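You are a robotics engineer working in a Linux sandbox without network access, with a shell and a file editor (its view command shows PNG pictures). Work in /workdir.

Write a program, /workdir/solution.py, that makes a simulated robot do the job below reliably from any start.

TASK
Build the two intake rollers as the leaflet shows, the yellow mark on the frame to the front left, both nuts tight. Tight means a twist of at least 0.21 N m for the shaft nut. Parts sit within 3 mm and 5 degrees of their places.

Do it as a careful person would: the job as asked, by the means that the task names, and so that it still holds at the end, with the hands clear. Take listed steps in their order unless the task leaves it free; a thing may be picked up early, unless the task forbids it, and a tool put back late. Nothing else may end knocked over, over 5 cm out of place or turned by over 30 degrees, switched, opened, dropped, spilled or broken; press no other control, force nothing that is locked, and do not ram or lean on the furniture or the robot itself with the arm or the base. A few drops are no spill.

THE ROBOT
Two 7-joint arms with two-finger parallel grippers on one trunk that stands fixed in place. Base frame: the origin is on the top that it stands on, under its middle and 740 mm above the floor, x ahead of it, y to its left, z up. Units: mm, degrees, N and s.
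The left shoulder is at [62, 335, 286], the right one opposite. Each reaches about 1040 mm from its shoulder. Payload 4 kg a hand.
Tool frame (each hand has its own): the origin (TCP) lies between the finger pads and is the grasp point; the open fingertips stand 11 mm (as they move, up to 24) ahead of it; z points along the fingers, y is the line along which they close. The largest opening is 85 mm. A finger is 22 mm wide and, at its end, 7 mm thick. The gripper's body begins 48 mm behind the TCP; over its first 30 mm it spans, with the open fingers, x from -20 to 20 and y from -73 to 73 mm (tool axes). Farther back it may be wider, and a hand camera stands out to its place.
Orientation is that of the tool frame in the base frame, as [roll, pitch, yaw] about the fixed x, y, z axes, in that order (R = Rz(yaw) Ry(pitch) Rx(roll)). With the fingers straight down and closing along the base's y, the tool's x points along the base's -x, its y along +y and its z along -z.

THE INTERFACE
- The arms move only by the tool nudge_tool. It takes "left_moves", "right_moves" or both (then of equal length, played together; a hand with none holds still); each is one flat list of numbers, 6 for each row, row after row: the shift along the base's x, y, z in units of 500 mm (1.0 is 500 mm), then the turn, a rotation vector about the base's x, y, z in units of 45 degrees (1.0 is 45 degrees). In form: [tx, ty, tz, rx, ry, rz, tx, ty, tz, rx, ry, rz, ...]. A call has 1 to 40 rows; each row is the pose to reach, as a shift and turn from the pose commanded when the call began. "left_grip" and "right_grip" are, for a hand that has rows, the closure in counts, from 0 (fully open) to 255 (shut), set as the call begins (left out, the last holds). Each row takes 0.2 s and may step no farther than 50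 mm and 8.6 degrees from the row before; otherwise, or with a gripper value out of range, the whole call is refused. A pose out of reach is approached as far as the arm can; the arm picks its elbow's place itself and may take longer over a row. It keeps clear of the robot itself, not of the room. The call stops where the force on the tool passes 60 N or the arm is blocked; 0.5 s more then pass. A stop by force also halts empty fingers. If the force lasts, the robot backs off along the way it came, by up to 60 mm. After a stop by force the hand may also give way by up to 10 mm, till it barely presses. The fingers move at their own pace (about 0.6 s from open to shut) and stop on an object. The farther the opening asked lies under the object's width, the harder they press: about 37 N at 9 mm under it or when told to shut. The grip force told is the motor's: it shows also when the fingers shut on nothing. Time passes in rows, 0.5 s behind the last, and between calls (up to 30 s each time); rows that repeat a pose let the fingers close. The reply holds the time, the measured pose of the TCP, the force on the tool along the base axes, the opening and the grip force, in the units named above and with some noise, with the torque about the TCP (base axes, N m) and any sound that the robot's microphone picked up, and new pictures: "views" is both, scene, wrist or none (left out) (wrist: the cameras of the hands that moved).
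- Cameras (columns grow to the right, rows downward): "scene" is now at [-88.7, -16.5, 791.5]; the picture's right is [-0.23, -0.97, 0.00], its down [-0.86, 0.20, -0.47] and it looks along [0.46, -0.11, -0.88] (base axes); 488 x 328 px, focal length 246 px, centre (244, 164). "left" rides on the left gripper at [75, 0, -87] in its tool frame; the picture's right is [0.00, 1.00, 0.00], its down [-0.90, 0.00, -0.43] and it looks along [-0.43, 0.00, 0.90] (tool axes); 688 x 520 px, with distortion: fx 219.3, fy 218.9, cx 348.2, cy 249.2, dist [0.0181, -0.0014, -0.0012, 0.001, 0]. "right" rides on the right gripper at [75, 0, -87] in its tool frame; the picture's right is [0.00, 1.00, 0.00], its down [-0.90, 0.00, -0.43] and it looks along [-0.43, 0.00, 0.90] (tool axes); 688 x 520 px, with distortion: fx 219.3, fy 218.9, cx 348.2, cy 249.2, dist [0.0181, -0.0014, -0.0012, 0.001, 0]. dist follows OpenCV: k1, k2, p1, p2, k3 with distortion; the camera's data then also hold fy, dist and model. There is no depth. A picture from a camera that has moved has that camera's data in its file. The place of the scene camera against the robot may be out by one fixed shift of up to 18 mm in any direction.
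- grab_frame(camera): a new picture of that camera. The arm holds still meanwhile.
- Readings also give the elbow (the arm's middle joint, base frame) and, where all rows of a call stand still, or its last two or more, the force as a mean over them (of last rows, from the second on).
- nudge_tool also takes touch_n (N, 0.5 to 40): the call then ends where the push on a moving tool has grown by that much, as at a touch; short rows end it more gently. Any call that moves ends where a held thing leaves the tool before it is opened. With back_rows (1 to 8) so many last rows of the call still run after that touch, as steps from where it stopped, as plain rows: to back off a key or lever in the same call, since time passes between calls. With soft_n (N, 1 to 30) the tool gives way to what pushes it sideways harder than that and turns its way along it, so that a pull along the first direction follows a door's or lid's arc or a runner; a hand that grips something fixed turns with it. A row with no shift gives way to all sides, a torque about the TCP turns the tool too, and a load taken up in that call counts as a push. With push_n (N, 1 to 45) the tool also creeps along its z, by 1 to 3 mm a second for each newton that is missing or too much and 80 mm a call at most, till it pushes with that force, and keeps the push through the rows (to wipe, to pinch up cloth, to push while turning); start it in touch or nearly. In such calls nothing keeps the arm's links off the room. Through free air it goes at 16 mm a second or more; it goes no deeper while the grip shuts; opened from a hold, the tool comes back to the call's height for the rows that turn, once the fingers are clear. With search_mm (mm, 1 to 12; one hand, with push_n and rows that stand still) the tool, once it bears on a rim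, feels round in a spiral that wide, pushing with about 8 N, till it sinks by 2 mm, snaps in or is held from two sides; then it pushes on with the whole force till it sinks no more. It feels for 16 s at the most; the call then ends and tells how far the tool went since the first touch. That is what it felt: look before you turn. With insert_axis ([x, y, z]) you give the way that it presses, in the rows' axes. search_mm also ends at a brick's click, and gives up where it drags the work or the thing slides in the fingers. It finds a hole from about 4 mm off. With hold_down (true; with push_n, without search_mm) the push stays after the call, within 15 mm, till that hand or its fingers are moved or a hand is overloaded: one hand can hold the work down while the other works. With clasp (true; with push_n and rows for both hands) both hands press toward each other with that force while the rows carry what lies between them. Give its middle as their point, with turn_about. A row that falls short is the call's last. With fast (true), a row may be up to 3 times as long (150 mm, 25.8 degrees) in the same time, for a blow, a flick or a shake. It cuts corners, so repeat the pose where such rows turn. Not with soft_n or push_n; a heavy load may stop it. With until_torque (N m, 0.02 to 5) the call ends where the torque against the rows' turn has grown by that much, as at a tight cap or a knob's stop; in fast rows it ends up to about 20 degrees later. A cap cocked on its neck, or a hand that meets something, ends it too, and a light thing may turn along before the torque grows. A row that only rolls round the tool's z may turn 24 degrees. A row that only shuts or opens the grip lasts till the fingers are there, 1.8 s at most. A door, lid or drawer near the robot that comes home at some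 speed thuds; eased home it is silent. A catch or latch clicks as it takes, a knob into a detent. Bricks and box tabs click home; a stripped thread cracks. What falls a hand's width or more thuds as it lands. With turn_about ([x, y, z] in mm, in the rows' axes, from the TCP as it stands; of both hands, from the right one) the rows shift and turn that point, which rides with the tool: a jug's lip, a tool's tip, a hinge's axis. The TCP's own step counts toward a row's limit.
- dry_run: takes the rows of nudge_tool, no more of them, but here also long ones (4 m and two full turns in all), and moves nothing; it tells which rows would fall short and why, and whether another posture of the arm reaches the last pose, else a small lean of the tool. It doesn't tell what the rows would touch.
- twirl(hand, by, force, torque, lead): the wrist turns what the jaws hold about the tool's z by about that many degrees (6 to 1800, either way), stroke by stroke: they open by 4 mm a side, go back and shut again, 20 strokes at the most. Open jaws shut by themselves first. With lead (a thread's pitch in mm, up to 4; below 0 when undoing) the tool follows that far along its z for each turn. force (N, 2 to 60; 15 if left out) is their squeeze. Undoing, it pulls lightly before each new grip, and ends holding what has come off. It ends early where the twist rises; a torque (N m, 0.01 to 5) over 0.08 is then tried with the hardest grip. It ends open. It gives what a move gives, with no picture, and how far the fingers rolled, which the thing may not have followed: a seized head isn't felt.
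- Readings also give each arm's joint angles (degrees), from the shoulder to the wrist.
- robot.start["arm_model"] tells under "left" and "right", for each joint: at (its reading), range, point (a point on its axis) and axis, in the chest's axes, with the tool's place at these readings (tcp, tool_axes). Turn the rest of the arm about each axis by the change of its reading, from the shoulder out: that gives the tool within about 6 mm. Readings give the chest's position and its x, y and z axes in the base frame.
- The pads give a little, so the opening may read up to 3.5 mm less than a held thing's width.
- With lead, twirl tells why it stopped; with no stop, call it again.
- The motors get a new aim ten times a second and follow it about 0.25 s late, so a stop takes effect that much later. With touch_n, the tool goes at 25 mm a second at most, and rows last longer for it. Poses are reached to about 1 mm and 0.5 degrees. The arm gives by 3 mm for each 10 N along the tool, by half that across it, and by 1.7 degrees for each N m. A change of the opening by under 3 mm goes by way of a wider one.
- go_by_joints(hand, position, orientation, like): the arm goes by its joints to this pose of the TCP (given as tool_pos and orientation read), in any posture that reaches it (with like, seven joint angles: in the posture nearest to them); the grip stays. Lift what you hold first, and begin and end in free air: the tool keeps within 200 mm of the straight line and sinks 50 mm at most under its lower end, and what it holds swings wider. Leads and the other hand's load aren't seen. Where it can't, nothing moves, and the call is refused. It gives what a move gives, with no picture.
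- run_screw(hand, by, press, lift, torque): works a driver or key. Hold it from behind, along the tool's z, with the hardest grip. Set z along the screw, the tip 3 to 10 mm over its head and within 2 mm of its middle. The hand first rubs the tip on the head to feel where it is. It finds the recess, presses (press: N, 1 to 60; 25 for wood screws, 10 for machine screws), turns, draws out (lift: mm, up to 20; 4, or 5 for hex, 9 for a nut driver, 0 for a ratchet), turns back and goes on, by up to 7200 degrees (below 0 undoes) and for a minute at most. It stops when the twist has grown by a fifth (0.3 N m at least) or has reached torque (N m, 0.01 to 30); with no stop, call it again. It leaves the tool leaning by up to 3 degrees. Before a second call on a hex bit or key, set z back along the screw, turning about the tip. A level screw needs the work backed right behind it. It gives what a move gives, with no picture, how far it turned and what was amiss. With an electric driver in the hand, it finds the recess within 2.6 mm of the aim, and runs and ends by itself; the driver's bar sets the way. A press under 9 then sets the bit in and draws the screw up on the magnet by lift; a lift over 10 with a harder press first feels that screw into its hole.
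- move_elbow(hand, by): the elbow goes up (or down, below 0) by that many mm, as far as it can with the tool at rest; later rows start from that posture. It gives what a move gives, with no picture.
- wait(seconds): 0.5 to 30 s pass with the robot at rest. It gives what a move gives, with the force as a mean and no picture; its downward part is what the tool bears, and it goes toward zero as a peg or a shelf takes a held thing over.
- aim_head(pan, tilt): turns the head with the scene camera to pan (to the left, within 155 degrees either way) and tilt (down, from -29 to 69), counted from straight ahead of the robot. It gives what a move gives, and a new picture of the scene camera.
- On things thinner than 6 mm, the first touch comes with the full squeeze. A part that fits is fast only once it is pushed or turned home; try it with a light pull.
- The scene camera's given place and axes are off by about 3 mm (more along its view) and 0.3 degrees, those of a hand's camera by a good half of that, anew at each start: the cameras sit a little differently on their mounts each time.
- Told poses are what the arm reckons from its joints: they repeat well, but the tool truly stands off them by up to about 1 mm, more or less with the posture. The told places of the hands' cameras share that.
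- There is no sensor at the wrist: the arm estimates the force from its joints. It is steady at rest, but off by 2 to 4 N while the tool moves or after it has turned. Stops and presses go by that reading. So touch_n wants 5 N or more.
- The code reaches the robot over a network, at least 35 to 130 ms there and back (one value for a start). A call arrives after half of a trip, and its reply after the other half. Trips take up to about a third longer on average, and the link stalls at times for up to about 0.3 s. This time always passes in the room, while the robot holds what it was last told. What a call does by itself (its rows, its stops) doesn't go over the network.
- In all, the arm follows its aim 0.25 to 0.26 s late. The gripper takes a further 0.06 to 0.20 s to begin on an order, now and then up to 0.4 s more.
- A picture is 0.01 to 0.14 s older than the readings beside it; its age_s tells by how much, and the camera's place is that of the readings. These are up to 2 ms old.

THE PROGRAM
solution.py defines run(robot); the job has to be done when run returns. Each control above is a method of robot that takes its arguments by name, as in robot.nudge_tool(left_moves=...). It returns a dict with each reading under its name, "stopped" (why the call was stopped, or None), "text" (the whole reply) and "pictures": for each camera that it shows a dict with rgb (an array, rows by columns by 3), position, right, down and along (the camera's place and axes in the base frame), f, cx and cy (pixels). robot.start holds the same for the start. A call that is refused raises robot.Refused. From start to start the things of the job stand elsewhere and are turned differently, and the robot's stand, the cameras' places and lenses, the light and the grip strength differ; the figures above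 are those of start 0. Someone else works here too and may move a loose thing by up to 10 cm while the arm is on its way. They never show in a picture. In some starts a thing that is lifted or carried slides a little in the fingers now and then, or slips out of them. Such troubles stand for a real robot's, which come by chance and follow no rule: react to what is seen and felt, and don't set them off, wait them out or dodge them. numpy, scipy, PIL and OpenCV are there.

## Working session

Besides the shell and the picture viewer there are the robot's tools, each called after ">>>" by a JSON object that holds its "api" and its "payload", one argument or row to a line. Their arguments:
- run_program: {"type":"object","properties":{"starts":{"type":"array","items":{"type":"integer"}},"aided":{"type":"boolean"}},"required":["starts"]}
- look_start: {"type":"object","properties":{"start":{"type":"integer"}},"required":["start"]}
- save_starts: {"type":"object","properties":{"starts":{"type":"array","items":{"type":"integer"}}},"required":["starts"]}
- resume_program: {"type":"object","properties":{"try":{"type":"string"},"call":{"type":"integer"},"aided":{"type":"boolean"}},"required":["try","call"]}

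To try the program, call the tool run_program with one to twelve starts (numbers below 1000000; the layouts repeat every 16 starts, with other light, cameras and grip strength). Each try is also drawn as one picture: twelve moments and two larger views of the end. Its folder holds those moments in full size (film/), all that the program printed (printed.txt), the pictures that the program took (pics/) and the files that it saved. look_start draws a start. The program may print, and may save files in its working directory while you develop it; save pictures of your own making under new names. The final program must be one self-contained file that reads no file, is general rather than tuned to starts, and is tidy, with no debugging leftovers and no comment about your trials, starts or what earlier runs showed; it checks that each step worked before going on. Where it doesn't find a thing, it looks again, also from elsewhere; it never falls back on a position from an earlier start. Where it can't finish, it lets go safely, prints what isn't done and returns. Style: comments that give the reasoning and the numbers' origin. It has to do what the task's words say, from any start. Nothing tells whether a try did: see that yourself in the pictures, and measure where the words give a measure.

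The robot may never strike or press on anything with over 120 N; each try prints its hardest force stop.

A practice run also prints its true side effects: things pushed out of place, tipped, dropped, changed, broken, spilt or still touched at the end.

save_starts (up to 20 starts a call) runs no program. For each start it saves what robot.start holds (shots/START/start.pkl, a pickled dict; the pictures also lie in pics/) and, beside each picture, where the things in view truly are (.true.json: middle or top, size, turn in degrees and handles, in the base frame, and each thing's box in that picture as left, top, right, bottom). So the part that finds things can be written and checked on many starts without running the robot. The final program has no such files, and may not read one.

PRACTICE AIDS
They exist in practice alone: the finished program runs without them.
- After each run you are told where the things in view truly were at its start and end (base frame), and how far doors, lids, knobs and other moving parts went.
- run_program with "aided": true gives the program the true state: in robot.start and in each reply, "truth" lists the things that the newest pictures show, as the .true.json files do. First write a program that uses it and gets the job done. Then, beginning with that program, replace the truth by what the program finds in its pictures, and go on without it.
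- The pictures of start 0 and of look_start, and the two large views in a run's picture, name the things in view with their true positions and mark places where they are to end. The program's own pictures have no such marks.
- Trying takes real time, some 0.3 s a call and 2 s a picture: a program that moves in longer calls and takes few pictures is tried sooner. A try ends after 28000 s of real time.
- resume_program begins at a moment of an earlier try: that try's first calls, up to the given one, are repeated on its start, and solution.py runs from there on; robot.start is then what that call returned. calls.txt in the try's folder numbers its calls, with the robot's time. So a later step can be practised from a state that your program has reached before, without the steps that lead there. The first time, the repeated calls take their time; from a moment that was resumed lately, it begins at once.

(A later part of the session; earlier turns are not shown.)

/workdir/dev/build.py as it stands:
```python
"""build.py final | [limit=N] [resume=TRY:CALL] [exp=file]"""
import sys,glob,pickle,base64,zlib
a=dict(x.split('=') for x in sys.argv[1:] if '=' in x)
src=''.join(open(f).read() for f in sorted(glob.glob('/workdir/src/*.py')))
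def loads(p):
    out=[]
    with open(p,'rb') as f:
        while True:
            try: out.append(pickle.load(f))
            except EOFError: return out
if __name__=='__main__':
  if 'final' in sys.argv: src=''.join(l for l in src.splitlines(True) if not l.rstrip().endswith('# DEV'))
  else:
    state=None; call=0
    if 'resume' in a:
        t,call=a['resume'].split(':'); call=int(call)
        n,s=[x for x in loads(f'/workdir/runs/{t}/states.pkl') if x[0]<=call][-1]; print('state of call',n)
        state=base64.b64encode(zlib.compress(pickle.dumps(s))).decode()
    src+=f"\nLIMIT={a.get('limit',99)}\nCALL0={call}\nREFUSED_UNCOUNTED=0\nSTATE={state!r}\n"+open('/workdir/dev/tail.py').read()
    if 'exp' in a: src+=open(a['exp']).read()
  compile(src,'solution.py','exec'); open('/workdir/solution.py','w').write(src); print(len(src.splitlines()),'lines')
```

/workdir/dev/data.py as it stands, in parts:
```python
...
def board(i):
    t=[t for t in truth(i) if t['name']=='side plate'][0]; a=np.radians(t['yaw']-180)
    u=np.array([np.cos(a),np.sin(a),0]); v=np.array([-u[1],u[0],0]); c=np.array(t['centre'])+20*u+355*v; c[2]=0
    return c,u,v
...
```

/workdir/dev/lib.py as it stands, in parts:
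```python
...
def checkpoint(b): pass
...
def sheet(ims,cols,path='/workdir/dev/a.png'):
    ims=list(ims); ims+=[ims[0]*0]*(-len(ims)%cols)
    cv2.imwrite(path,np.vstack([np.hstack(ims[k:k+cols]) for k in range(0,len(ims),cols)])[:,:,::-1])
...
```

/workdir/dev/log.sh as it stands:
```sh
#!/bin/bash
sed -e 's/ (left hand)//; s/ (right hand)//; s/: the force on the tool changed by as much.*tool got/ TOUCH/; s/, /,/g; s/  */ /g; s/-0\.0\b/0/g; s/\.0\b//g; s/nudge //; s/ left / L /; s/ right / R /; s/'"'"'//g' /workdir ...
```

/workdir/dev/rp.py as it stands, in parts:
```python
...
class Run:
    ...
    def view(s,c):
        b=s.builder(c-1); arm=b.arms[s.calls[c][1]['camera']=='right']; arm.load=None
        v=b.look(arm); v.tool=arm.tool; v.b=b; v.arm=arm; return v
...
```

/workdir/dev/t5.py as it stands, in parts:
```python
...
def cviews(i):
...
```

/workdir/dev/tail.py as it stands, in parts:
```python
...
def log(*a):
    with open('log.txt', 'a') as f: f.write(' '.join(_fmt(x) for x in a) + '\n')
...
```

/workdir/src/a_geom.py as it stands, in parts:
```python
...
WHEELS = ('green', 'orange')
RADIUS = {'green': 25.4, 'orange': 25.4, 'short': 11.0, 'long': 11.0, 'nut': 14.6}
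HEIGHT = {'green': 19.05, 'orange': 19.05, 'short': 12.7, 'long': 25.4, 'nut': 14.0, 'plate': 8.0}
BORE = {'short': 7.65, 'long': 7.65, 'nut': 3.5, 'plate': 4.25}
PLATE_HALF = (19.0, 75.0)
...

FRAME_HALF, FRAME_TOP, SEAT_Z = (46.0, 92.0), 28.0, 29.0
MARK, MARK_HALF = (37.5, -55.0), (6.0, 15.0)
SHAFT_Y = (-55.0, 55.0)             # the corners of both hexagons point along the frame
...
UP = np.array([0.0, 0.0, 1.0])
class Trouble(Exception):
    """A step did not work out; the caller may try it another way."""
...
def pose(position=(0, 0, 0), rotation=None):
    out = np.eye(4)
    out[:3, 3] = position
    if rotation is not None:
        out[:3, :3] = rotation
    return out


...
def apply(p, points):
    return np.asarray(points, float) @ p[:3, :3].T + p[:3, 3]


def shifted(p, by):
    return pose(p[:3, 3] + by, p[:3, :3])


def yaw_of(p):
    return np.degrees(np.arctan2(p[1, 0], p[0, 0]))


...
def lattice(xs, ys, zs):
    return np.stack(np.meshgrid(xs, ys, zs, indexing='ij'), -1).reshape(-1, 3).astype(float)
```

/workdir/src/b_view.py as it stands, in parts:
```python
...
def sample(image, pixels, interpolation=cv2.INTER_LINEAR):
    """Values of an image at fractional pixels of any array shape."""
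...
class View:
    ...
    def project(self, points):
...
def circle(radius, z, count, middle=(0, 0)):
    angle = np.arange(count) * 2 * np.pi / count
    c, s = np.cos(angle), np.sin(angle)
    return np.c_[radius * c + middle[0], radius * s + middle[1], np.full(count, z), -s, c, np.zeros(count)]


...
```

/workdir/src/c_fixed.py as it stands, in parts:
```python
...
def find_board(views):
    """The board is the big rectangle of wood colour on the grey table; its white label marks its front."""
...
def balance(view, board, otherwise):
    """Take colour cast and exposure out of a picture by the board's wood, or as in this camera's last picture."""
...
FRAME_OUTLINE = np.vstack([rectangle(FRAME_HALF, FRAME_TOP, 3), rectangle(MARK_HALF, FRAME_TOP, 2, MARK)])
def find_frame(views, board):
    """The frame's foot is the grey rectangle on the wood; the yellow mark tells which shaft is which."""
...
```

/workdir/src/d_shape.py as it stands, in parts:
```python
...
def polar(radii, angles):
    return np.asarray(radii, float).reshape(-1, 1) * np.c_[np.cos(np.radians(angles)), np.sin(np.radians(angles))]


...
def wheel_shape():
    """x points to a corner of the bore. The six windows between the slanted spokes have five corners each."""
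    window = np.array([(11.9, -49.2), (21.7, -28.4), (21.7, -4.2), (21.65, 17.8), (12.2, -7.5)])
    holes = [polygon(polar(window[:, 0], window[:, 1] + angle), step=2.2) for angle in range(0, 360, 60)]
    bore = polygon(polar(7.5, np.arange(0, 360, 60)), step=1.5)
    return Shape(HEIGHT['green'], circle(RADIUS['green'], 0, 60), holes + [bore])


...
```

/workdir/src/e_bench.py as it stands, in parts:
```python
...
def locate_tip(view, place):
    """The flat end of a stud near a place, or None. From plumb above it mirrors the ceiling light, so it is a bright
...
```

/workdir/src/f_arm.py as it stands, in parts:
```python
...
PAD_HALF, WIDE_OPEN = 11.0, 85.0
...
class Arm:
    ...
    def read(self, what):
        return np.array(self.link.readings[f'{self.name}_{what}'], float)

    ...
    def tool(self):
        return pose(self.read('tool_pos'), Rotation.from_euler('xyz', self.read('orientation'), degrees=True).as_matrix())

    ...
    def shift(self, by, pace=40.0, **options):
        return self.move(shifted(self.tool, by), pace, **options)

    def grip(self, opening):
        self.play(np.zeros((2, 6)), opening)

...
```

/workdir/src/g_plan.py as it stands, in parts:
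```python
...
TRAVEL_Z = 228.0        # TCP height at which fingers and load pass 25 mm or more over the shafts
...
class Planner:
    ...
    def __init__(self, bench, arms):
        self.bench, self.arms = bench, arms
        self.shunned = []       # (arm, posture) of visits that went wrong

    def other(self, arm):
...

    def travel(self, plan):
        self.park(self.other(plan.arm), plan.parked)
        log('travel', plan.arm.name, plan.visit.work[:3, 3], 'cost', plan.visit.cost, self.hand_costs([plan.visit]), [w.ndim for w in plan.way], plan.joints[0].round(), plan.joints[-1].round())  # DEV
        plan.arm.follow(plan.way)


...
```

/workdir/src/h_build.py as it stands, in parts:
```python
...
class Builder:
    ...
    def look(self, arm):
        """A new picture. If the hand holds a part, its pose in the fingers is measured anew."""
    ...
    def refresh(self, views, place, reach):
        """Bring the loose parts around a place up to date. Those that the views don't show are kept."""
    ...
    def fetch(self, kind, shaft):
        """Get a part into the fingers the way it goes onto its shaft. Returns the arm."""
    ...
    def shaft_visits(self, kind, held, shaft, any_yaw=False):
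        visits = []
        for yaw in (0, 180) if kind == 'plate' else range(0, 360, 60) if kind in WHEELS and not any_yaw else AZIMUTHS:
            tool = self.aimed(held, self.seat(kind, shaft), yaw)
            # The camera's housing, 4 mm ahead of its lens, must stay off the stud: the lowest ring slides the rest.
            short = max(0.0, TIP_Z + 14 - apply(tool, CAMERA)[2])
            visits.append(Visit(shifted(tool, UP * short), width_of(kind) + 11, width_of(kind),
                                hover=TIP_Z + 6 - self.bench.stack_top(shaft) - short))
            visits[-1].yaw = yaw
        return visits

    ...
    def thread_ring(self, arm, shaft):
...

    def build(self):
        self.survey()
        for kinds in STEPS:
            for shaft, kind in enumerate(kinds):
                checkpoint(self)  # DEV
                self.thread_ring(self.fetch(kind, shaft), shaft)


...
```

View /workdir/dev/a.png

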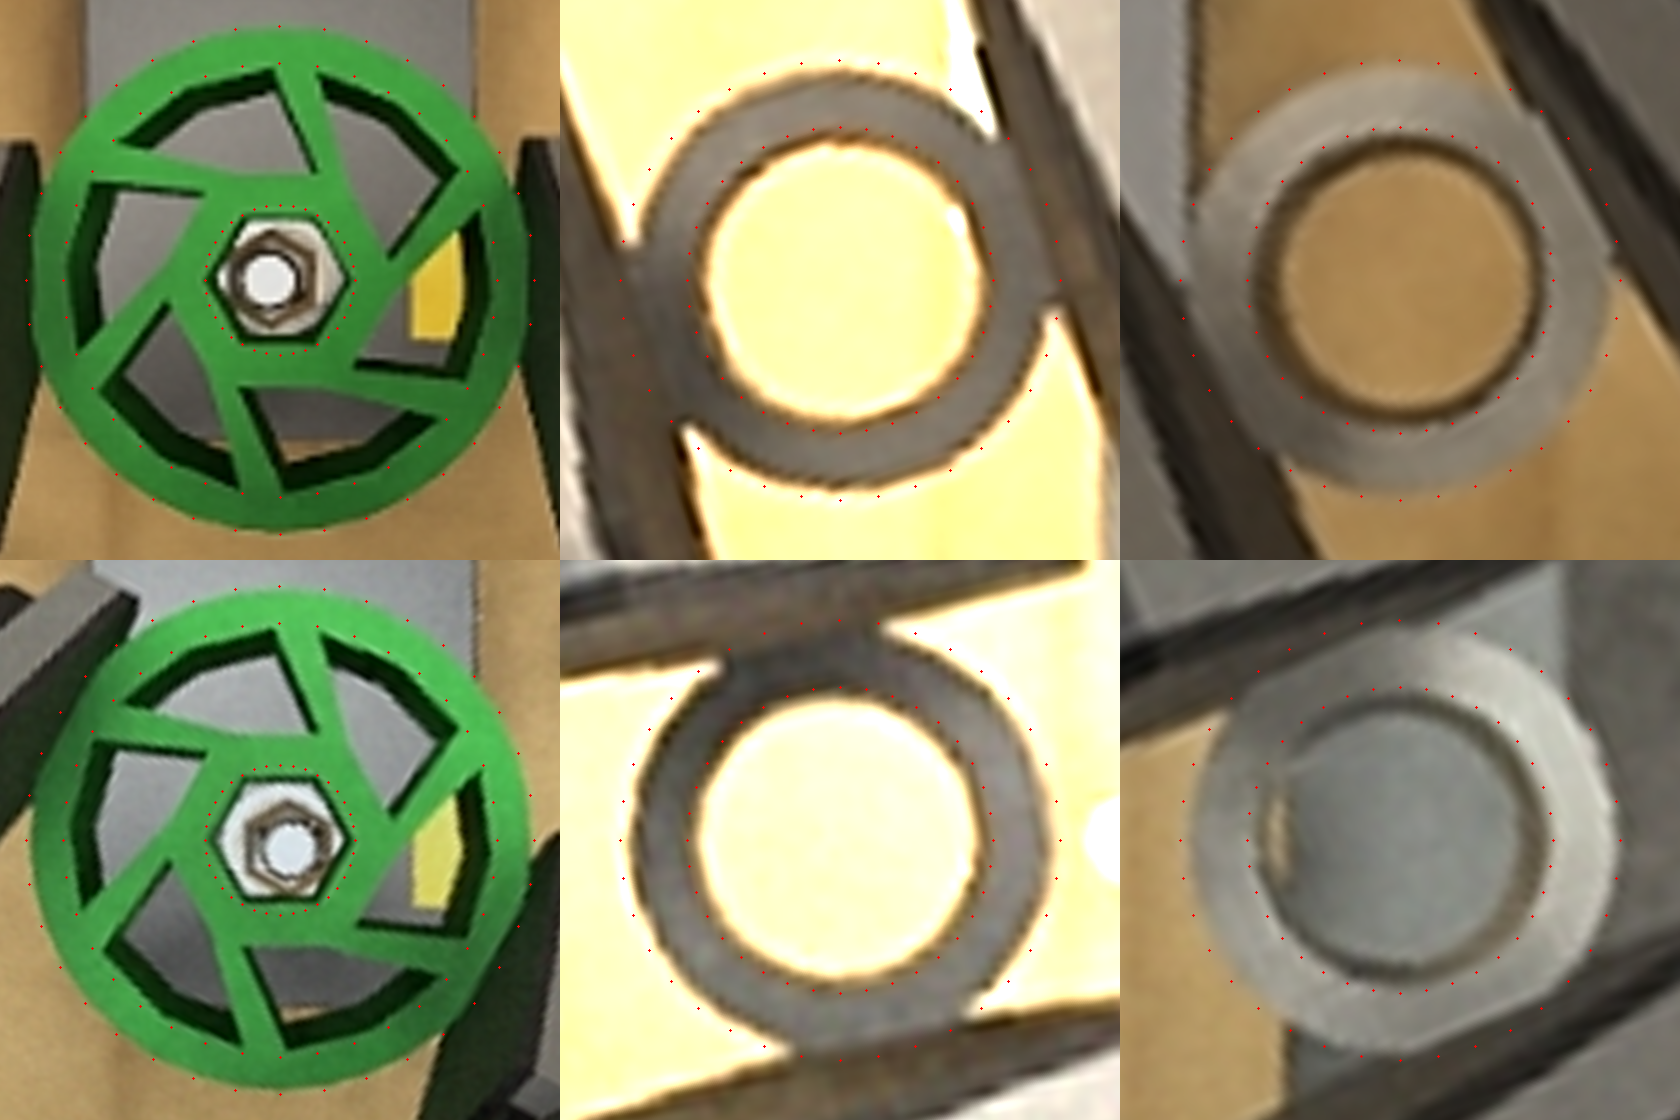

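```bash
cd /workdir && python3 - <<'E'
s=open('src/a_geom.py').read()
s=s.replace("{'green': 25.4, 'orange': 25.4, 'short': 11.0, 'long': 11.0,","{'green': 25.2, 'orange': 25.2, 'short': 10.6, 'long': 10.6,").replace("'short': 7.65, 'long': 7.65","'short': 7.45, 'long': 7.45").replace("(46.0, 92.0)","(45.0, 92.7)")
open('src/a_geom.py','w').write(s)
s=open('src/d_shape.py').read()
s=s.replace("[(11.9, -49.2), (21.7, -28.4), (21.7, -4.2), (21.65, 17.8), (12.2, -7.5)]","[(11.7, -49.2), (21.4, -28.4), (21.4, -4.2), (21.35, 17.8), (12.0, -7.5)]").replace("polar(7.5,","polar(7.45,")
open('src/d_shape.py','w').write(s)
s=open('src/h_build.py').read()
s=s.replace("else range(0, 360, 60) if kind in WHEELS","else range(30, 360, 60) if kind in WHEELS")
s=s.replace("""                self.thread_ring(self.fetch(kind, shaft), shaft)
""","""                self.add(kind, shaft)
        checkpoint(self)  # DEV
""")
s=s.replace("""    def build(self):
""",'''    def back_off(self, arm):
        """After trouble: straight up, and a look at what is under the hand."""
        if arm.load is None and arm.tool[2, 3] < TRAVEL_Z - 20:
            arm.grip(min(WIDE_OPEN, arm.opening + 10))
        place = arm.tool[:3, 3] * (1, 1, 0)
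        if arm.tool[2, 3] < TRAVEL_Z - 5:
            arm.shift(UP * (TRAVEL_Z - arm.tool[2, 3]), pace=15)
        self.refresh([self.look(arm)], place, 200)

    def add(self, kind, shaft):
        for _ in range(6):
            try:
                arm = next((arm for arm in self.arms if arm.load), None) or self.fetch(kind, shaft)
                return self.thread_ring(arm, shaft)
            except Trouble as trouble:
                print(f'{kind}: {trouble}')
                log('== TROUBLE', kind, trouble)  # DEV
                self.back_off(self.planner.last.arm)
        raise Trouble('gave up')

    def build(self):
''')
open('src/h_build.py','w').write(s)
s=open('src/g_plan.py').read()
s=s.replace("""        self.shunned = []       # (arm, posture) of visits that went wrong
""","""        self.last = None        # the plan last followed
        self.shunned = []       # (arm, posture) of visits that went wrong
""").replace("""    def travel(self, plan):
""","""    def travel(self, plan):
        self.last = plan
""")
open('src/g_plan.py','w').write(s)
E
python3 dev/build.py
```

```text
1768 lines
```

>>> {"api": "run_program", "payload": {
  "starts": [0,1,2,3]
}}

```text
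start 0: the program ran to its end; ended at 192 s after 119 calls; force stops 0; side effects: ir orange b5 is still touched; picture: runs/013_start0/film.png
truly, at the start (base frame, mm): long spacer middle [500.0, -262.0, 11.0], turned 45.0 degrees; green intake wheel middle [553.0, -115.0, 21.0], turned -72.0 degrees; short spacer middle [162.0, -113.0, 6.0], turned -4.0 degrees; orange intake wheel middle [801.0, 183.0, 19.0], turned -130.0 degrees; short spacer middle [437.0, 145.0, 12.0], turned 51.0 degrees; green intake wheel middle [538.0, 217.0, 21.0], turned -111.0 degrees; short spacer middle [173.0, -190.0, 18.0], turned -107.0 degrees; short spacer middle [568.0, 66.0, 18.0], turned -87.0 degrees; orange intake wheel middle [332.0, -368.0, 21.0], turned -171.0 degrees; short spacer middle [252.0, -384.0, 18.0], turned -139.0 degrees; green intake wheel middle [488.0, -164.0, 21.0], turned 68.0 degrees; short spacer middle [723.0, 350.0, 6.0], turned -34.0 degrees; orange intake wheel middle [657.0, -56.0, 21.0], turned 144.0 degrees; long spacer middle [754.0, 256.0, 13.0], turned 97.0 degrees; side plate middle [198.0, -290.0, 26.0], turned 135.0 degrees; shaft nut middle [647.0, 258.0, 19.0], turned 45.0 degrees
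truly, at the end (base frame, mm): long spacer middle [500.0, -262.0, 11.0], turned 45.0 degrees; green intake wheel middle [553.0, -115.0, 21.0], turned -72.0 degrees; short spacer middle [162.0, -113.0, 6.0], turned -4.0 degrees; orange intake wheel middle [802.0, 183.0, 19.0], turned -130.0 degrees; short spacer middle [437.0, 145.0, 12.0], turned 52.0 degrees; green intake wheel middle [538.0, 217.0, 21.0], turned -111.0 degrees; short spacer middle [173.0, -190.0, 18.0], turned -107.0 degrees; short spacer middle [488.0, 0.0, 35.0], turned -69.0 degrees; orange intake wheel middle [332.0, -368.0, 21.0], turned -171.0 degrees; short spacer middle [252.0, -384.0, 18.0], turned -139.0 degrees; green intake wheel middle [410.0, -78.0, 63.0], turned 106.0 degrees; short spacer middle [723.0, 350.0, 6.0], turned -34.0 degrees; orange intake wheel middle [460.0, -30.0, 211.0], turned 166.0 degrees; long spacer middle [410.0, -78.0, 41.0], turned 86.0 degrees; side plate middle [198.0, -290.0, 26.0], turned 135.0 degrees; shaft nut middle [647.0, 258.0, 19.0], turned 45.0 degrees
orange: the ring met the stud
orange: the ring met the stud
orange: the ring met the stud
orange: the ring met the stud
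orange: the ring met the stud
orange: the ring binds on the shaft
EXC Trouble('gave up')

start 1: the program ran to its end; ended at 200 s after 119 calls; force stops 0; side effects: ir orange b1 is still touched; picture: runs/013_start1/film.png
truly, at the start (base frame, mm): long spacer middle [570.0, 99.0, 24.0], turned 19.0 degrees; green intake wheel middle [420.0, -75.0, 21.0], turned 107.0 degrees; short spacer middle [644.0, 215.0, 18.0], turned -24.0 degrees; orange intake wheel middle [582.0, 419.0, 21.0], turned 140.0 degrees; short spacer middle [697.0, 379.0, 6.0], turned 54.0 degrees; green intake wheel middle [475.0, 539.0, 10.0], turned -94.0 degrees; short spacer middle [634.0, 27.0, 18.0], turned -48.0 degrees; short spacer middle [645.0, 153.0, 18.0], turned -44.0 degrees; orange intake wheel middle [654.0, -68.0, 21.0], turned -111.0 degrees; short spacer middle [477.0, -173.0, 18.0], turned 16.0 degrees; green intake wheel middle [679.0, -203.0, 17.0], turned 147.0 degrees; short spacer middle [349.0, 257.0, 6.0], turned -116.0 degrees; orange intake wheel middle [603.0, 320.0, 21.0], turned 63.0 degrees; long spacer middle [331.0, 300.0, 11.0], turned 91.0 degrees; side plate middle [495.0, -265.0, 26.0], turned -180.0 degrees; shaft nut middle [406.0, 449.0, 19.0], turned -165.0 degrees
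truly, at the end (base frame, mm): long spacer middle [495.0, 35.0, 41.0], turned 31.0 degrees; green intake wheel middle [495.0, 35.0, 63.0], turned 90.0 degrees; short spacer middle [644.0, 215.0, 18.0], turned -24.0 degrees; orange intake wheel middle [582.0, 419.0, 21.0], turned 140.0 degrees; short spacer middle [697.0, 379.0, 6.0], turned 54.0 degrees; green intake wheel middle [475.0, 539.0, 10.0], turned -94.0 degrees; short spacer middle [495.0, 145.0, 35.0], turned -33.0 degrees; short spacer middle [645.0, 153.0, 18.0], turned -44.0 degrees; orange intake wheel middle [498.0, 127.0, 210.0], turned -90.0 degrees; short spacer middle [477.0, -173.0, 18.0], turned 16.0 degrees; green intake wheel middle [679.0, -203.0, 17.0], turned 147.0 degrees; short spacer middle [349.0, 257.0, 6.0], turned -116.0 degrees; orange intake wheel middle [603.0, 320.0, 21.0], turned 63.0 degrees; long spacer middle [331.0, 300.0, 11.0], turned 91.0 degrees; side plate middle [495.0, -265.0, 26.0], turned -180.0 degrees; shaft nut middle [406.0, 449.0, 19.0], turned -165.0 degrees
orange: the ring met the stud
orange: the ring met the stud
orange: the ring does not go onto the hexagon
orange: the ring met the stud
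orange: the ring met the stud
orange: the ring met the stud
EXC Trouble('gave up')

start 2: the program ran to its end; ended at 192 s after 111 calls; force stops 0; side effects: ir orange b1 is still touched; picture: runs/013_start2/film.png
truly, at the start (base frame, mm): long spacer middle [466.0, -324.0, 13.0], turned -179.0 degrees; green intake wheel middle [518.0, -78.0, 21.0], turned 176.0 degrees; short spacer middle [560.0, -322.0, 11.0], turned -3.0 degrees; orange intake wheel middle [390.0, 533.0, 10.0], turned -92.0 degrees; short spacer middle [534.0, 319.0, 18.0], turned -167.0 degrees; green intake wheel middle [398.0, 322.0, 21.0], turned -117.0 degrees; short spacer middle [679.0, 228.0, 6.0], turned -36.0 degrees; short spacer middle [549.0, 227.0, 18.0], turned 14.0 degrees; orange intake wheel middle [625.0, -2.0, 21.0], turned -43.0 degrees; short spacer middle [674.0, -110.0, 12.0], turned -81.0 degrees; green intake wheel middle [377.0, -175.0, 21.0], turned 55.0 degrees; short spacer middle [450.0, 213.0, 18.0], turned 108.0 degrees; orange intake wheel middle [675.0, 395.0, 18.0], turned -140.0 degrees; long spacer middle [323.0, 438.0, 13.0], turned -145.0 degrees; side plate middle [495.0, -265.0, 26.0], turned -180.0 degrees; shaft nut middle [417.0, 457.0, 19.0], turned -143.0 degrees
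truly, at the end (base frame, mm): long spacer middle [495.0, 35.0, 41.0], turned -158.0 degrees; green intake wheel middle [495.0, 35.0, 63.0], turned 150.0 degrees; short spacer middle [560.0, -322.0, 11.0], turned -3.0 degrees; orange intake wheel middle [390.0, 533.0, 10.0], turned -92.0 degrees; short spacer middle [534.0, 319.0, 18.0], turned -167.0 degrees; green intake wheel middle [398.0, 322.0, 21.0], turned -117.0 degrees; short spacer middle [679.0, 228.0, 6.0], turned -36.0 degrees; short spacer middle [495.0, 145.0, 35.0], turned -11.0 degrees; orange intake wheel middle [625.0, -3.0, 211.0], turned -43.0 degrees; short spacer middle [675.0, -110.0, 12.0], turned -81.0 degrees; green intake wheel middle [377.0, -175.0, 21.0], turned 55.0 degrees; short spacer middle [450.0, 213.0, 18.0], turned 108.0 degrees; orange intake wheel middle [675.0, 395.0, 18.0], turned -140.0 degrees; long spacer middle [333.0, 523.0, 13.0], turned -145.0 degrees; side plate middle [495.0, -265.0, 26.0], turned -180.0 degrees; shaft nut middle [417.0, 457.0, 19.0], turned -143.0 degrees
long: the fingers did not close on the part
orange: go_by_joints was refused: it found no way there; nothing moved
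orange: go_by_joints was refused: it found no way there; nothing moved
orange: go_by_joints was refused: it found no way there; nothing moved
orange: go_by_joints was refused: it found no way there; nothing moved
orange: go_by_joints was refused: it found no way there; nothing moved
orange: go_by_joints was refused: it found no way there; nothing moved
EXC Trouble('gave up')

start 3: the program ran to its end; ended at 529 s after 309 calls; force stops 0; side effects: none; picture: runs/013_start3/film.png
truly, at the start (base frame, mm): long spacer middle [679.0, -60.0, 13.0], turned -34.0 degrees; green intake wheel middle [420.0, -75.0, 21.0], turned 107.0 degrees; short spacer middle [550.0, -170.0, 18.0], turned 14.0 degrees; orange intake wheel middle [464.0, 270.0, 21.0], turned 32.0 degrees; short spacer middle [351.0, 445.0, 6.0], turned 79.0 degrees; green intake wheel middle [320.0, 374.0, 10.0], turned 2.0 degrees; short spacer middle [570.0, 152.0, 18.0], turned -71.0 degrees; short spacer middle [581.0, 84.0, 18.0], turned -127.0 degrees; orange intake wheel middle [469.0, -361.0, 10.0], turned 100.0 degrees; short spacer middle [639.0, 115.0, 18.0], turned 13.0 degrees; green intake wheel middle [632.0, -234.0, 21.0], turned 125.0 degrees; short spacer middle [317.0, 527.0, 6.0], turned 104.0 degrees; orange intake wheel middle [556.0, 374.0, 21.0], turned -102.0 degrees; long spacer middle [632.0, 219.0, 24.0], turned -67.0 degrees; side plate middle [495.0, -265.0, 26.0], turned 180.0 degrees; shaft nut middle [425.0, 440.0, 19.0], turned 90.0 degrees
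truly, at the end (base frame, mm): green intake wheel middle [495.0, 35.0, 63.0], turned 90.0 degrees; orange intake wheel middle [495.0, 145.0, 51.0], turned 31.0 degrees; green intake wheel middle [495.0, 35.0, 126.0], turned -90.0 degrees; short spacer middle [495.0, 35.0, 142.0], turned -60.0 degrees; orange intake wheel middle [495.0, 35.0, 95.0], turned -150.0 degrees; green intake wheel middle [495.0, 145.0, 82.0], turned 150.0 degrees; orange intake wheel middle [495.0, 145.0, 114.0], turned -149.0 degrees; long spacer middle [495.0, 144.0, 136.0], turned -88.0 degrees; side plate middle [495.0, -265.0, 26.0], turned -180.0 degrees; shaft nut middle [425.0, 440.0, 19.0], turned 90.0 degrees; shaft nut middle [500.0, 440.0, 19.0], turned 90.0 degrees; intake frame middle [495.0, 90.0, 90.0], turned 90.0 degrees; intake kit board middle [515.0, 90.0, 11.0], turned 90.0 degrees; intake leaflet middle [205.0, -3.0, 133.0], turned 101.0 degrees
```

```bash
cd /workdir; for i in 0 1; do echo start $i; dev/log.sh 013_start$i | sed -n '/checkpoint.*(2 1)/,$p' | head -48 | cut -c1-170 | tail -32; done; dev/log.sh 013_start2 | sed -n '/checkpoint.*(2 1)/,$p' | head -24 | tail -9
```

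```text
start 0
travel R [490.1 -2.7 69.3] cost 0.00 [17.3] (2) [17 38 0 79 -38 75 115] [17 52 0 86 -44 59 130]
#87 t158 R 6 [-167.8 57.9 0.3 -0.5 -0.3 21.5] -> [490.1 -2.5 228.3] F [0.6 -2.1 -0.9] op 50.80
#88 t159 R 3 [0 -0.2 -26.5 0.1 0 -0.3] -> [489.6 -2.4 202.1] F [0.2 -0.6 0.1] op 50.80
#89 pic right
held orange [-7.1 0 15.1] moved [0.1 -0.4 0] [-0.1 0 0.1] 0.83
frame [-4.8 -7.9] 0.22 0.74 13
tip None
#90 t161 R 6 [-4.5 -7.7 -19.3 0.1 0.1 0.4] {touch_n: 8} -> [487.6 -6.2 188] F [1.2 1 -1.1] op 50.80 stopped in row 6 TOUCH
== TROUBLE orange the ring met the stud
#91 t162 R 4 [0 0 40 0 0 0] -> [487.9 -6.3 228.9] F [0.2 0.5 -1.2] op 50.80
#92 pic right
held orange [-7.2 0.2 15.5] moved [0.1 0.2 -0.4] [0.2 0.1 -0.1] 0.84
board [0.6 -0.6] 0.97
found ((green [537.9 216.7 21.5] 0.00 9.41 (0.76 0.95)) (short [437.1 145.1 12] 46.66 14.41 (0.77 0.92)))
travel R [485 -10.3 69.3] cost 0.00 [17.3] () [17 38 0 80 -38 75 116] [17 51 0 88 -44 59 131]
#93 t164 R 3 [-2.9 -4 -26.7 -0.7 0.4 -0.1] -> [484.2 -10.4 201.8] F [0.9 0.6 -1.1] op 50.80
#94 pic right
held orange [-7.1 -0.2 15.3] moved [-0.3 -0.3 0.3] [-0.1 -0.1 0] 0.83
frame [-3.4 -2.5] 0.38 0.75 12
tip [-2.2 2.2 0]
#95 t166 R 5 [-4.6 0.2 -18.9 0.1 -0.3 0.3] {touch_n: 8} -> [482.8 -10.2 194.9] F [0.5 -0.2 0.9] op 50.80 stopped in row 4 TOUCH
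== TROUBLE orange the ring met the stud
#96 t168 R 4 [0 0 33.1 0 0 0] -> [482.5 -10.4 227.7] F [0 -0.2 0.5] op 50.80
#97 pic right
held orange [-6.8 -0.2 15.3] moved [0 0.2 0.2] [0 0 0] 0.83
board [-0.2 0.2] 0.97
found ((short [436.7 145.1 12.1] 47.61 6.26 (0.77 0.92)))
travel R [481.8 -12.5 69.3] cost 0.00 [17.3] () [16 37 0 81 -38 75 116] [16 51 0 88 -44 59 131]
#98 t169 R 3 [-0.7 -2.1 -25.9 0.1 0.3 0.3] -> [482.5 -12.2 201.9] F [-0.1 -0.4 0.7] op 50.80
#99 pic right
held orange [-6.9 0 15.2] moved [0.2 0 0] [0 0 0] 0.82
frame [-6.2 -6.8] -0.64 0.68 17
start 1
travel R [499.3 140.5 69.3] cost 0.00 [21.2] (2) [30 47 0 61 -39 74 100] [30 59 0 69 -45 60 114]
#85 t152 R 8 [-155.8 214.4 -0.1 -0.4 -0.3 21.7] -> [499.8 140.8 227.3] F [-1 0.4 -2.2] op 50.70
#86 t153 R 3 [-0.5 -0.3 -24 -0.2 -0.1 -0.2] -> [499.2 139.7 203.1] F [-2.1 -1.5 -1.7] op 50.70
#87 pic right
held orange [-6.7 0.2 16.9] moved [0.2 0.3 0.3] [0.1 0 0] 0.86
frame [1.8 -7] 0.05 0.98 10
tip None
#88 t156 R 6 [1.6 -6.4 -19 -0.2 0 0.4] {touch_n: 8} -> [498.6 137.2 186.1] F [-1.3 2.6 -1.2] op 50.70 stopped in row 6 TOUCH
== TROUBLE orange the ring met the stud
#89 t157 R 4 [0 0 41.9 0 0 0] -> [498.4 137.2 228.6] F [0 2.2 -0.9] op 50.70
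#90 pic right
held orange [-7 0.1 17] moved [0 -0.2 -0.2] [-0.1 0 0] 0.85
board [2 0] 0.82
found ((orange [605.1 318.1 21.5] 0.00 3.47 (0.83 0.93)) (short [351.3 256.7 6.3] 0.00 59.97 (0.72 0.91)) (long [332.9 300.1 10.6] 90.00 31.34 (0.72 0.96)))
travel R [500.8 133.5 69.3] cost 0.00 [24.3] () [29 47 0 61 -39 75 100] [29 58 0 70 -45 60 114]
#91 t159 R 3 [2.4 -3.7 -25.3 -0.1 0.1 -0.3] -> [501.1 133.2 202.6] F [0 3 0.1] op 50.70
#92 pic right
held orange [-6.9 -0.5 17.2] moved [-0.6 -0.1 -0.1] [0 0 -0.1] 0.84
frame [-0.4 5] 0.21 0.99 10
tip None
#93 t161 R 5 [-0.3 5.4 -18.2 -0.1 0.1 0.4] {touch_n: 8} -> [501.4 135.4 196.4] F [-0.9 -1.8 -0.4] op 50.70 stopped in row 4 TOUCH
== TROUBLE orange the ring met the stud
#94 t162 R 4 [0 0 31.6 0 0 0] -> [500.5 135 228.3] F [-1.3 -1.3 -1.5] op 50.70
#95 pic right
held orange [-7 0 17.3] moved [0.4 0.2 -0.1] [0 0 0] 0.85
board [-0.1 0] 0.81
found ((orange [605 318.2 21.5] 0.00 3.32 (0.82 0.93)) (short [351.4 256.6 6.3] 0.00 0.02 (0.72 0.92)) (long [332.9 300.2 10.6] 90.00 31.86 (0.77 0.96)))
travel R [500.5 138.4 69.3] cost 0.00 [20.7] () [30 47 0 60 -39 75 100] [30 59 0 69 -45 60 114]
#96 t164 R 3 [0 3.4 -24.8 0 0.1 -0.1] -> [501 138.2 202.7] F [0.7 -1.9 -2] op 50.70
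#97 pic right
held orange [-6.6 0 16.8] moved [0 0 0.7] [0.1 0 0.1] 0.84
frame [0.1 -3] -0.18 0.99 11
held orange [-7.1 0 15.7] moved [0 0.2 0.3] [-0.8 -0.1 -1.1] 0.83
travel R [491.3 145.3 69.2] cost 0.00 [17.4] (1 1) [65 42 0 73 -136 -63 84] [65 55 0 80 -126 -49 66]
#100 REFUSED go_by_joints go_by_joints was refused: it found no way there; nothing moved
== TROUBLE orange go_by_joints was refused: it found no way there; nothing moved
#101 pic right
held orange [-7 0 15.7] moved [0 0.1 0.1] [0.1 0 0] 0.83
board [0.2 0] 0.92
found ((short [541.2 163.3 38.6] 90.00 28.57 (0.56 0.71)) (short [674.9 -94.1 12.1] 67.03 31.90 (0.55 0.60)))
travel R [491.3 145.3 69.2] cost 0.00 [17.4] (1 1) [65 42 0 73 -137 -63 84] [65 54 0 80 -126 -49 66]
```

```bash
cd /workdir/dev && ./log.sh 013_start3 | grep -E "^(frame|tip|entry|seat|spiral|==)" | cut -c1-100 | tr '\n' ';' | sed 's/== /\n/g'; echo; C=$(./log.sh 013_start3 | grep -B2 '^frame' | grep pic | cut -d' ' -f1 | tr -d '#' | paste -sd,); python3 rp.py 6 3 308,255,388,335 013_start3:$C 013_start0:89 013_start1:87
```

```text
checkpoint 15 (0 0) clock 28.40 real 51;frame [0.2 0.6] 0.42 0.91 105;tip [0.1 -0.1 0];entry [-0.1 0.2 -16.9] 140.42 [-1.7 -1.7 -0.7];seat [-0.3 0.3 -122.8] 5.53 5.87 [-1.5 -1.1 -0.4];
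checkpoint 41 (1 0) clock 81.60 real 135;frame [-1.4 0.7] -1.56 0.94 32;tip [0.8 -0.7 0];entry [-0.1 0.2 -23.6] 140.07 [-0.5 -0.4 1.5];seat [-0.4 0.3 -123.2] 11.47 11.46 [0.7 -0.5 -1.6];
checkpoint 60 (1 1) clock 112.20 real 192;frame [2.9 -0.4] 1.12 0.73 63;tip [-0.9 -0.4 0];entry [0 0.1 -21] 139.48 [0.5 -0.8 -0.4];seat [0.1 -0.1 -106.8] -0.72 0.26 [0 1.4 0.4];
checkpoint 79 (2 1) clock 141.90 real 250;frame [-2 -0.7] 1.41 0.76 69;tip [1.2 0.8 0];entry [0 0.2 -20.5] 139.98 [1.7 -0.3 -0.3];seat [0.2 0.2 -118.9] -0.12 0.52 [0.3 0.3 3.3];
checkpoint 101 (2 2) clock 182.30 real 322;frame [-1.1 0] -0.12 0.90 40;tip [0.2 1.4 0];entry [-0.4 0.5 -23.8] 139.81 [-0.2 -1.9 -0.5];seat [0.3 0.4 -89.6] 0.57 0.00 [-0.3 -1.6 5.9];
checkpoint 120 (3 2) clock 213.20 real 384;frame [2.1 1.9] -0.39 0.77 127;tip [1 -0.7 0];entry [0.2 -0.1 -23.9] 139.73 [2 1.7 -1.4];seat [-0.4 -0.2 -103.1] -0.21 0.00 [-0.1 -1.8 2.9];
checkpoint 142 (3 3) clock 256.00 real 450;frame [2.6 -0.8] -0.48 0.94 48;tip [-2.8 -0.1 0];entry [-0.2 0 -19.6] 140.86 [-1.1 0.7 -1.5];seat [-0.1 0.1 -74.5] -0.15 0.23 [1.8 0.3 2.5];
checkpoint 162 (4 3) clock 290.80 real 511;frame [-3.4 0.1] -0.52 0.78 71;tip [-0.7 -0.5 0];entry [0.3 0.5 -20.2] 140.25 [0.4 0.4 -1];seat [0.3 0.5 -87.4] -0.39 0.02 [-0.6 -1.4 1.6];
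checkpoint 181 (4 4) clock 320.40 real 568;frame [0.9 0] 0.27 0.97 14;tip [0.1 0.1 0];entry [0 -0.6 -23.6] 140.01 [1.9 1.8 -0.1];seat [0.1 -0.5 -59.6] -1.19 0.00 [-1.7 -0.4 2.5];
checkpoint 202 (5 4) clock 356.90 real 622;frame [-0.1 -1.1] -0.11 0.98 18;tip [0.1 -0.1 0];entry [-0.1 -0.1 -23.2] 140.47 [-2 2.2 0.6];seat [0.4 0.2 -71.2] -0.02 0.00 [-0.4 2.6 1.9];
checkpoint 222 (5 5) clock 392.30 real 662;frame [-0.1 0.6] 0.63 0.94 52;tip [-0.3 -0.4 0];entry [0.2 -0.1 -20.4] 140.09 [-1.6 -0.2 1.3];seat [0 -0.2 -44] -1.41 0.00 [1.3 0.3 -1.2];
checkpoint 241 (6 5) clock 419.90 real 696;frame [0.1 1.2] 0.22 0.83 97;tip [1.1 -0.4 0];entry [-0.2 0.1 -20.1] 140.38 [1.6 1.6 0.8];seat [0.1 0.1 -56.4] -1.12 0.14 [-2.1 -1.4 3.2];
checkpoint 261 (6 6) clock 453.90 real 739;frame [1.5 -2.2] -1.16 0.85 81;tip [0.3 1.5 0];entry [0.1 0.2 -23.1] 140.52 [-0.1 -0.3 2];seat [0.2 0.1 -23.1] 3.57 3.38 [-0.9 0.1 2.2];
checkpoint 289 (7 6) clock 497.30 real 802;frame [-1.3 1.8] 0.99 0.78 115;tip [0.6 -0.2 0];entry [0.7 1.2 -17.2] 140.14 [-1 2.3 1.3];seat [0.3 0.7 -32.9] 0.19 0.58 [2.9 3.2 4.6];
checkpoint 309 (7 7) clock 528.90 real 860;
end 309 real 860;
```

View /workdir/dev/a.png

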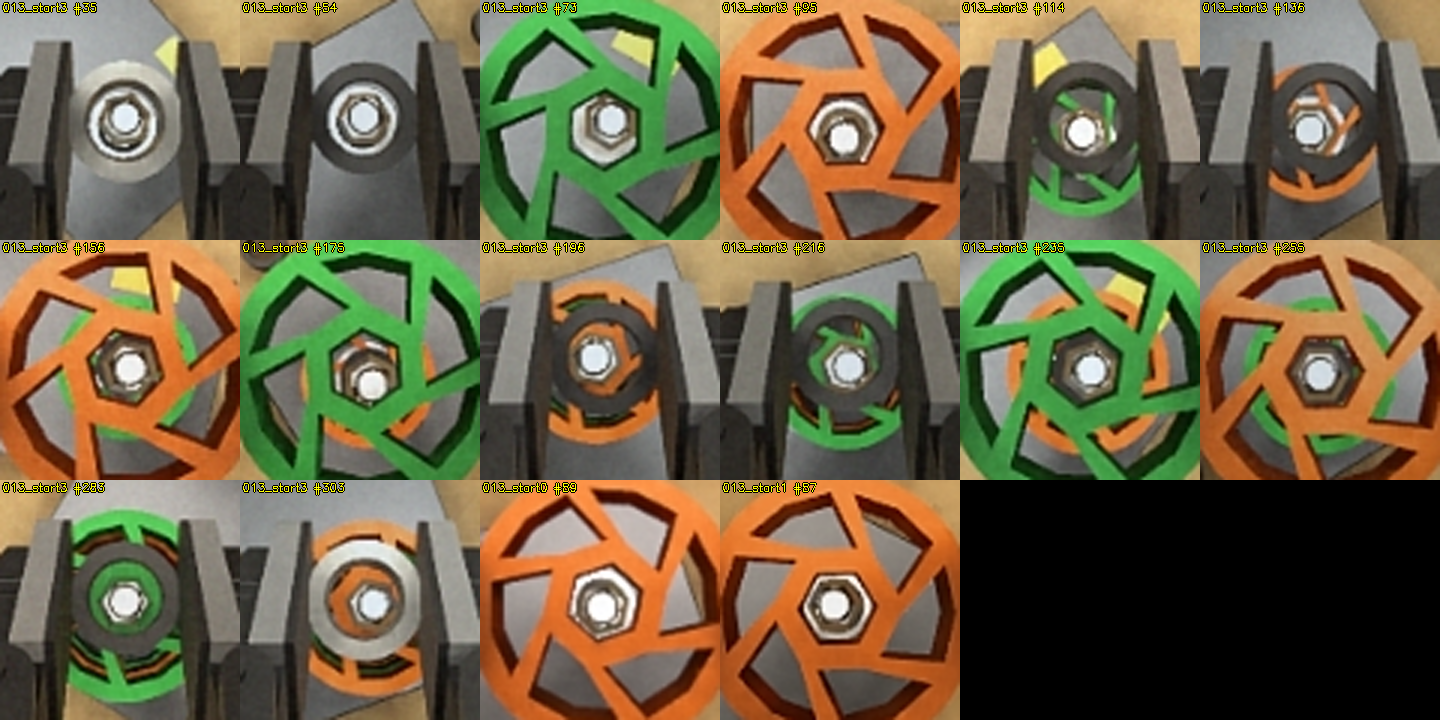

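```bash
cd /workdir/dev && cat > t7.py <<'E'
from rp import *
ims=[]
R=Run('013_start3')
for c,sh in ((35,0),(73,0),(95,1),(136,1),(255,1),(303,1)):
    v=R.view(c); F=pose((495,90,0)); t0=apply(F,(0,SHAFT_Y[sh],170)); t=locate_tip(v,t0); print(t-t0); F=shifted(F,t-t0)
    sx=np.arange(-60,60,.25); sy=np.arange(-105,105,.25); P=apply(F,lattice(sx,sy,[28])).reshape(len(sx),len(sy),3).transpose(1,0,2)
    im=np.clip(sample(v.rgb,v.project(P),cv2.INTER_CUBIC),0,255).astype(np.uint8)
    for p in FRAME_OUTLINE[::2]: cv2.circle(im,(int((p[0]+60)*4),int((p[1]+105)*4)),1,(255,0,0),-1)
    ims.append(im)
sheet(ims,3)
import t5
for i in range(16):
    vs=t5.cviews(i); b=find_board(vs)
    for v in vs: balance(v,b,np.ones(3))
    f=find_frame(vs,b); c,u,w=data.board(i); print(i,f[:2,3]-(c-20*u)[:2],round(yaw_of(f),2),round(yaw_of(b),2),round(np.degrees(np.arctan2(u[1],u[0]))))
E
python3 t7.py
```

```text
[-0.39 -0.2   0.  ]
[-0.43 -0.29  0.  ]
[-1.13  0.26  0.  ]
[0.2  0.69 0.  ]
[0.19 0.98 0.  ]
[0.09 0.8  0.  ]
0 [-0.22  0.11] -44.86 -44.85 -45
1 [ 1.63 -0.11] 0.24 0.08 0
2 [-1.11 -0.48] 0.18 -0.18 0
3 [-1.24 -0.21] -0.12 -0.03 0
4 [-0.92 -1.09] -45.08 -45.13 -45
5 [-0.17  2.09] -45.03 -44.98 -45
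6 [-1.31  2.26] -45.11 -44.86 -45
7 [-0.74 -0.18] -0.32 0.01 0
8 [-1.76  1.48] -0.4 0.06 0
9 [-0.18 -0.34] -45.2 -45.11 -45
10 [0.6 0.3] -44.89 -44.95 -45
11 [-0.37  0.81] -44.8 -45.0 -45
12 [-0.02  1.17] -45.17 -45.08 -45
13 [-0.59 -0.93] -0.16 -0.05 0
14 [-0.48 -1.34] -0.1 -0.02 0
15 [ 0.07 -1.09] -0.12 0.02 0
```

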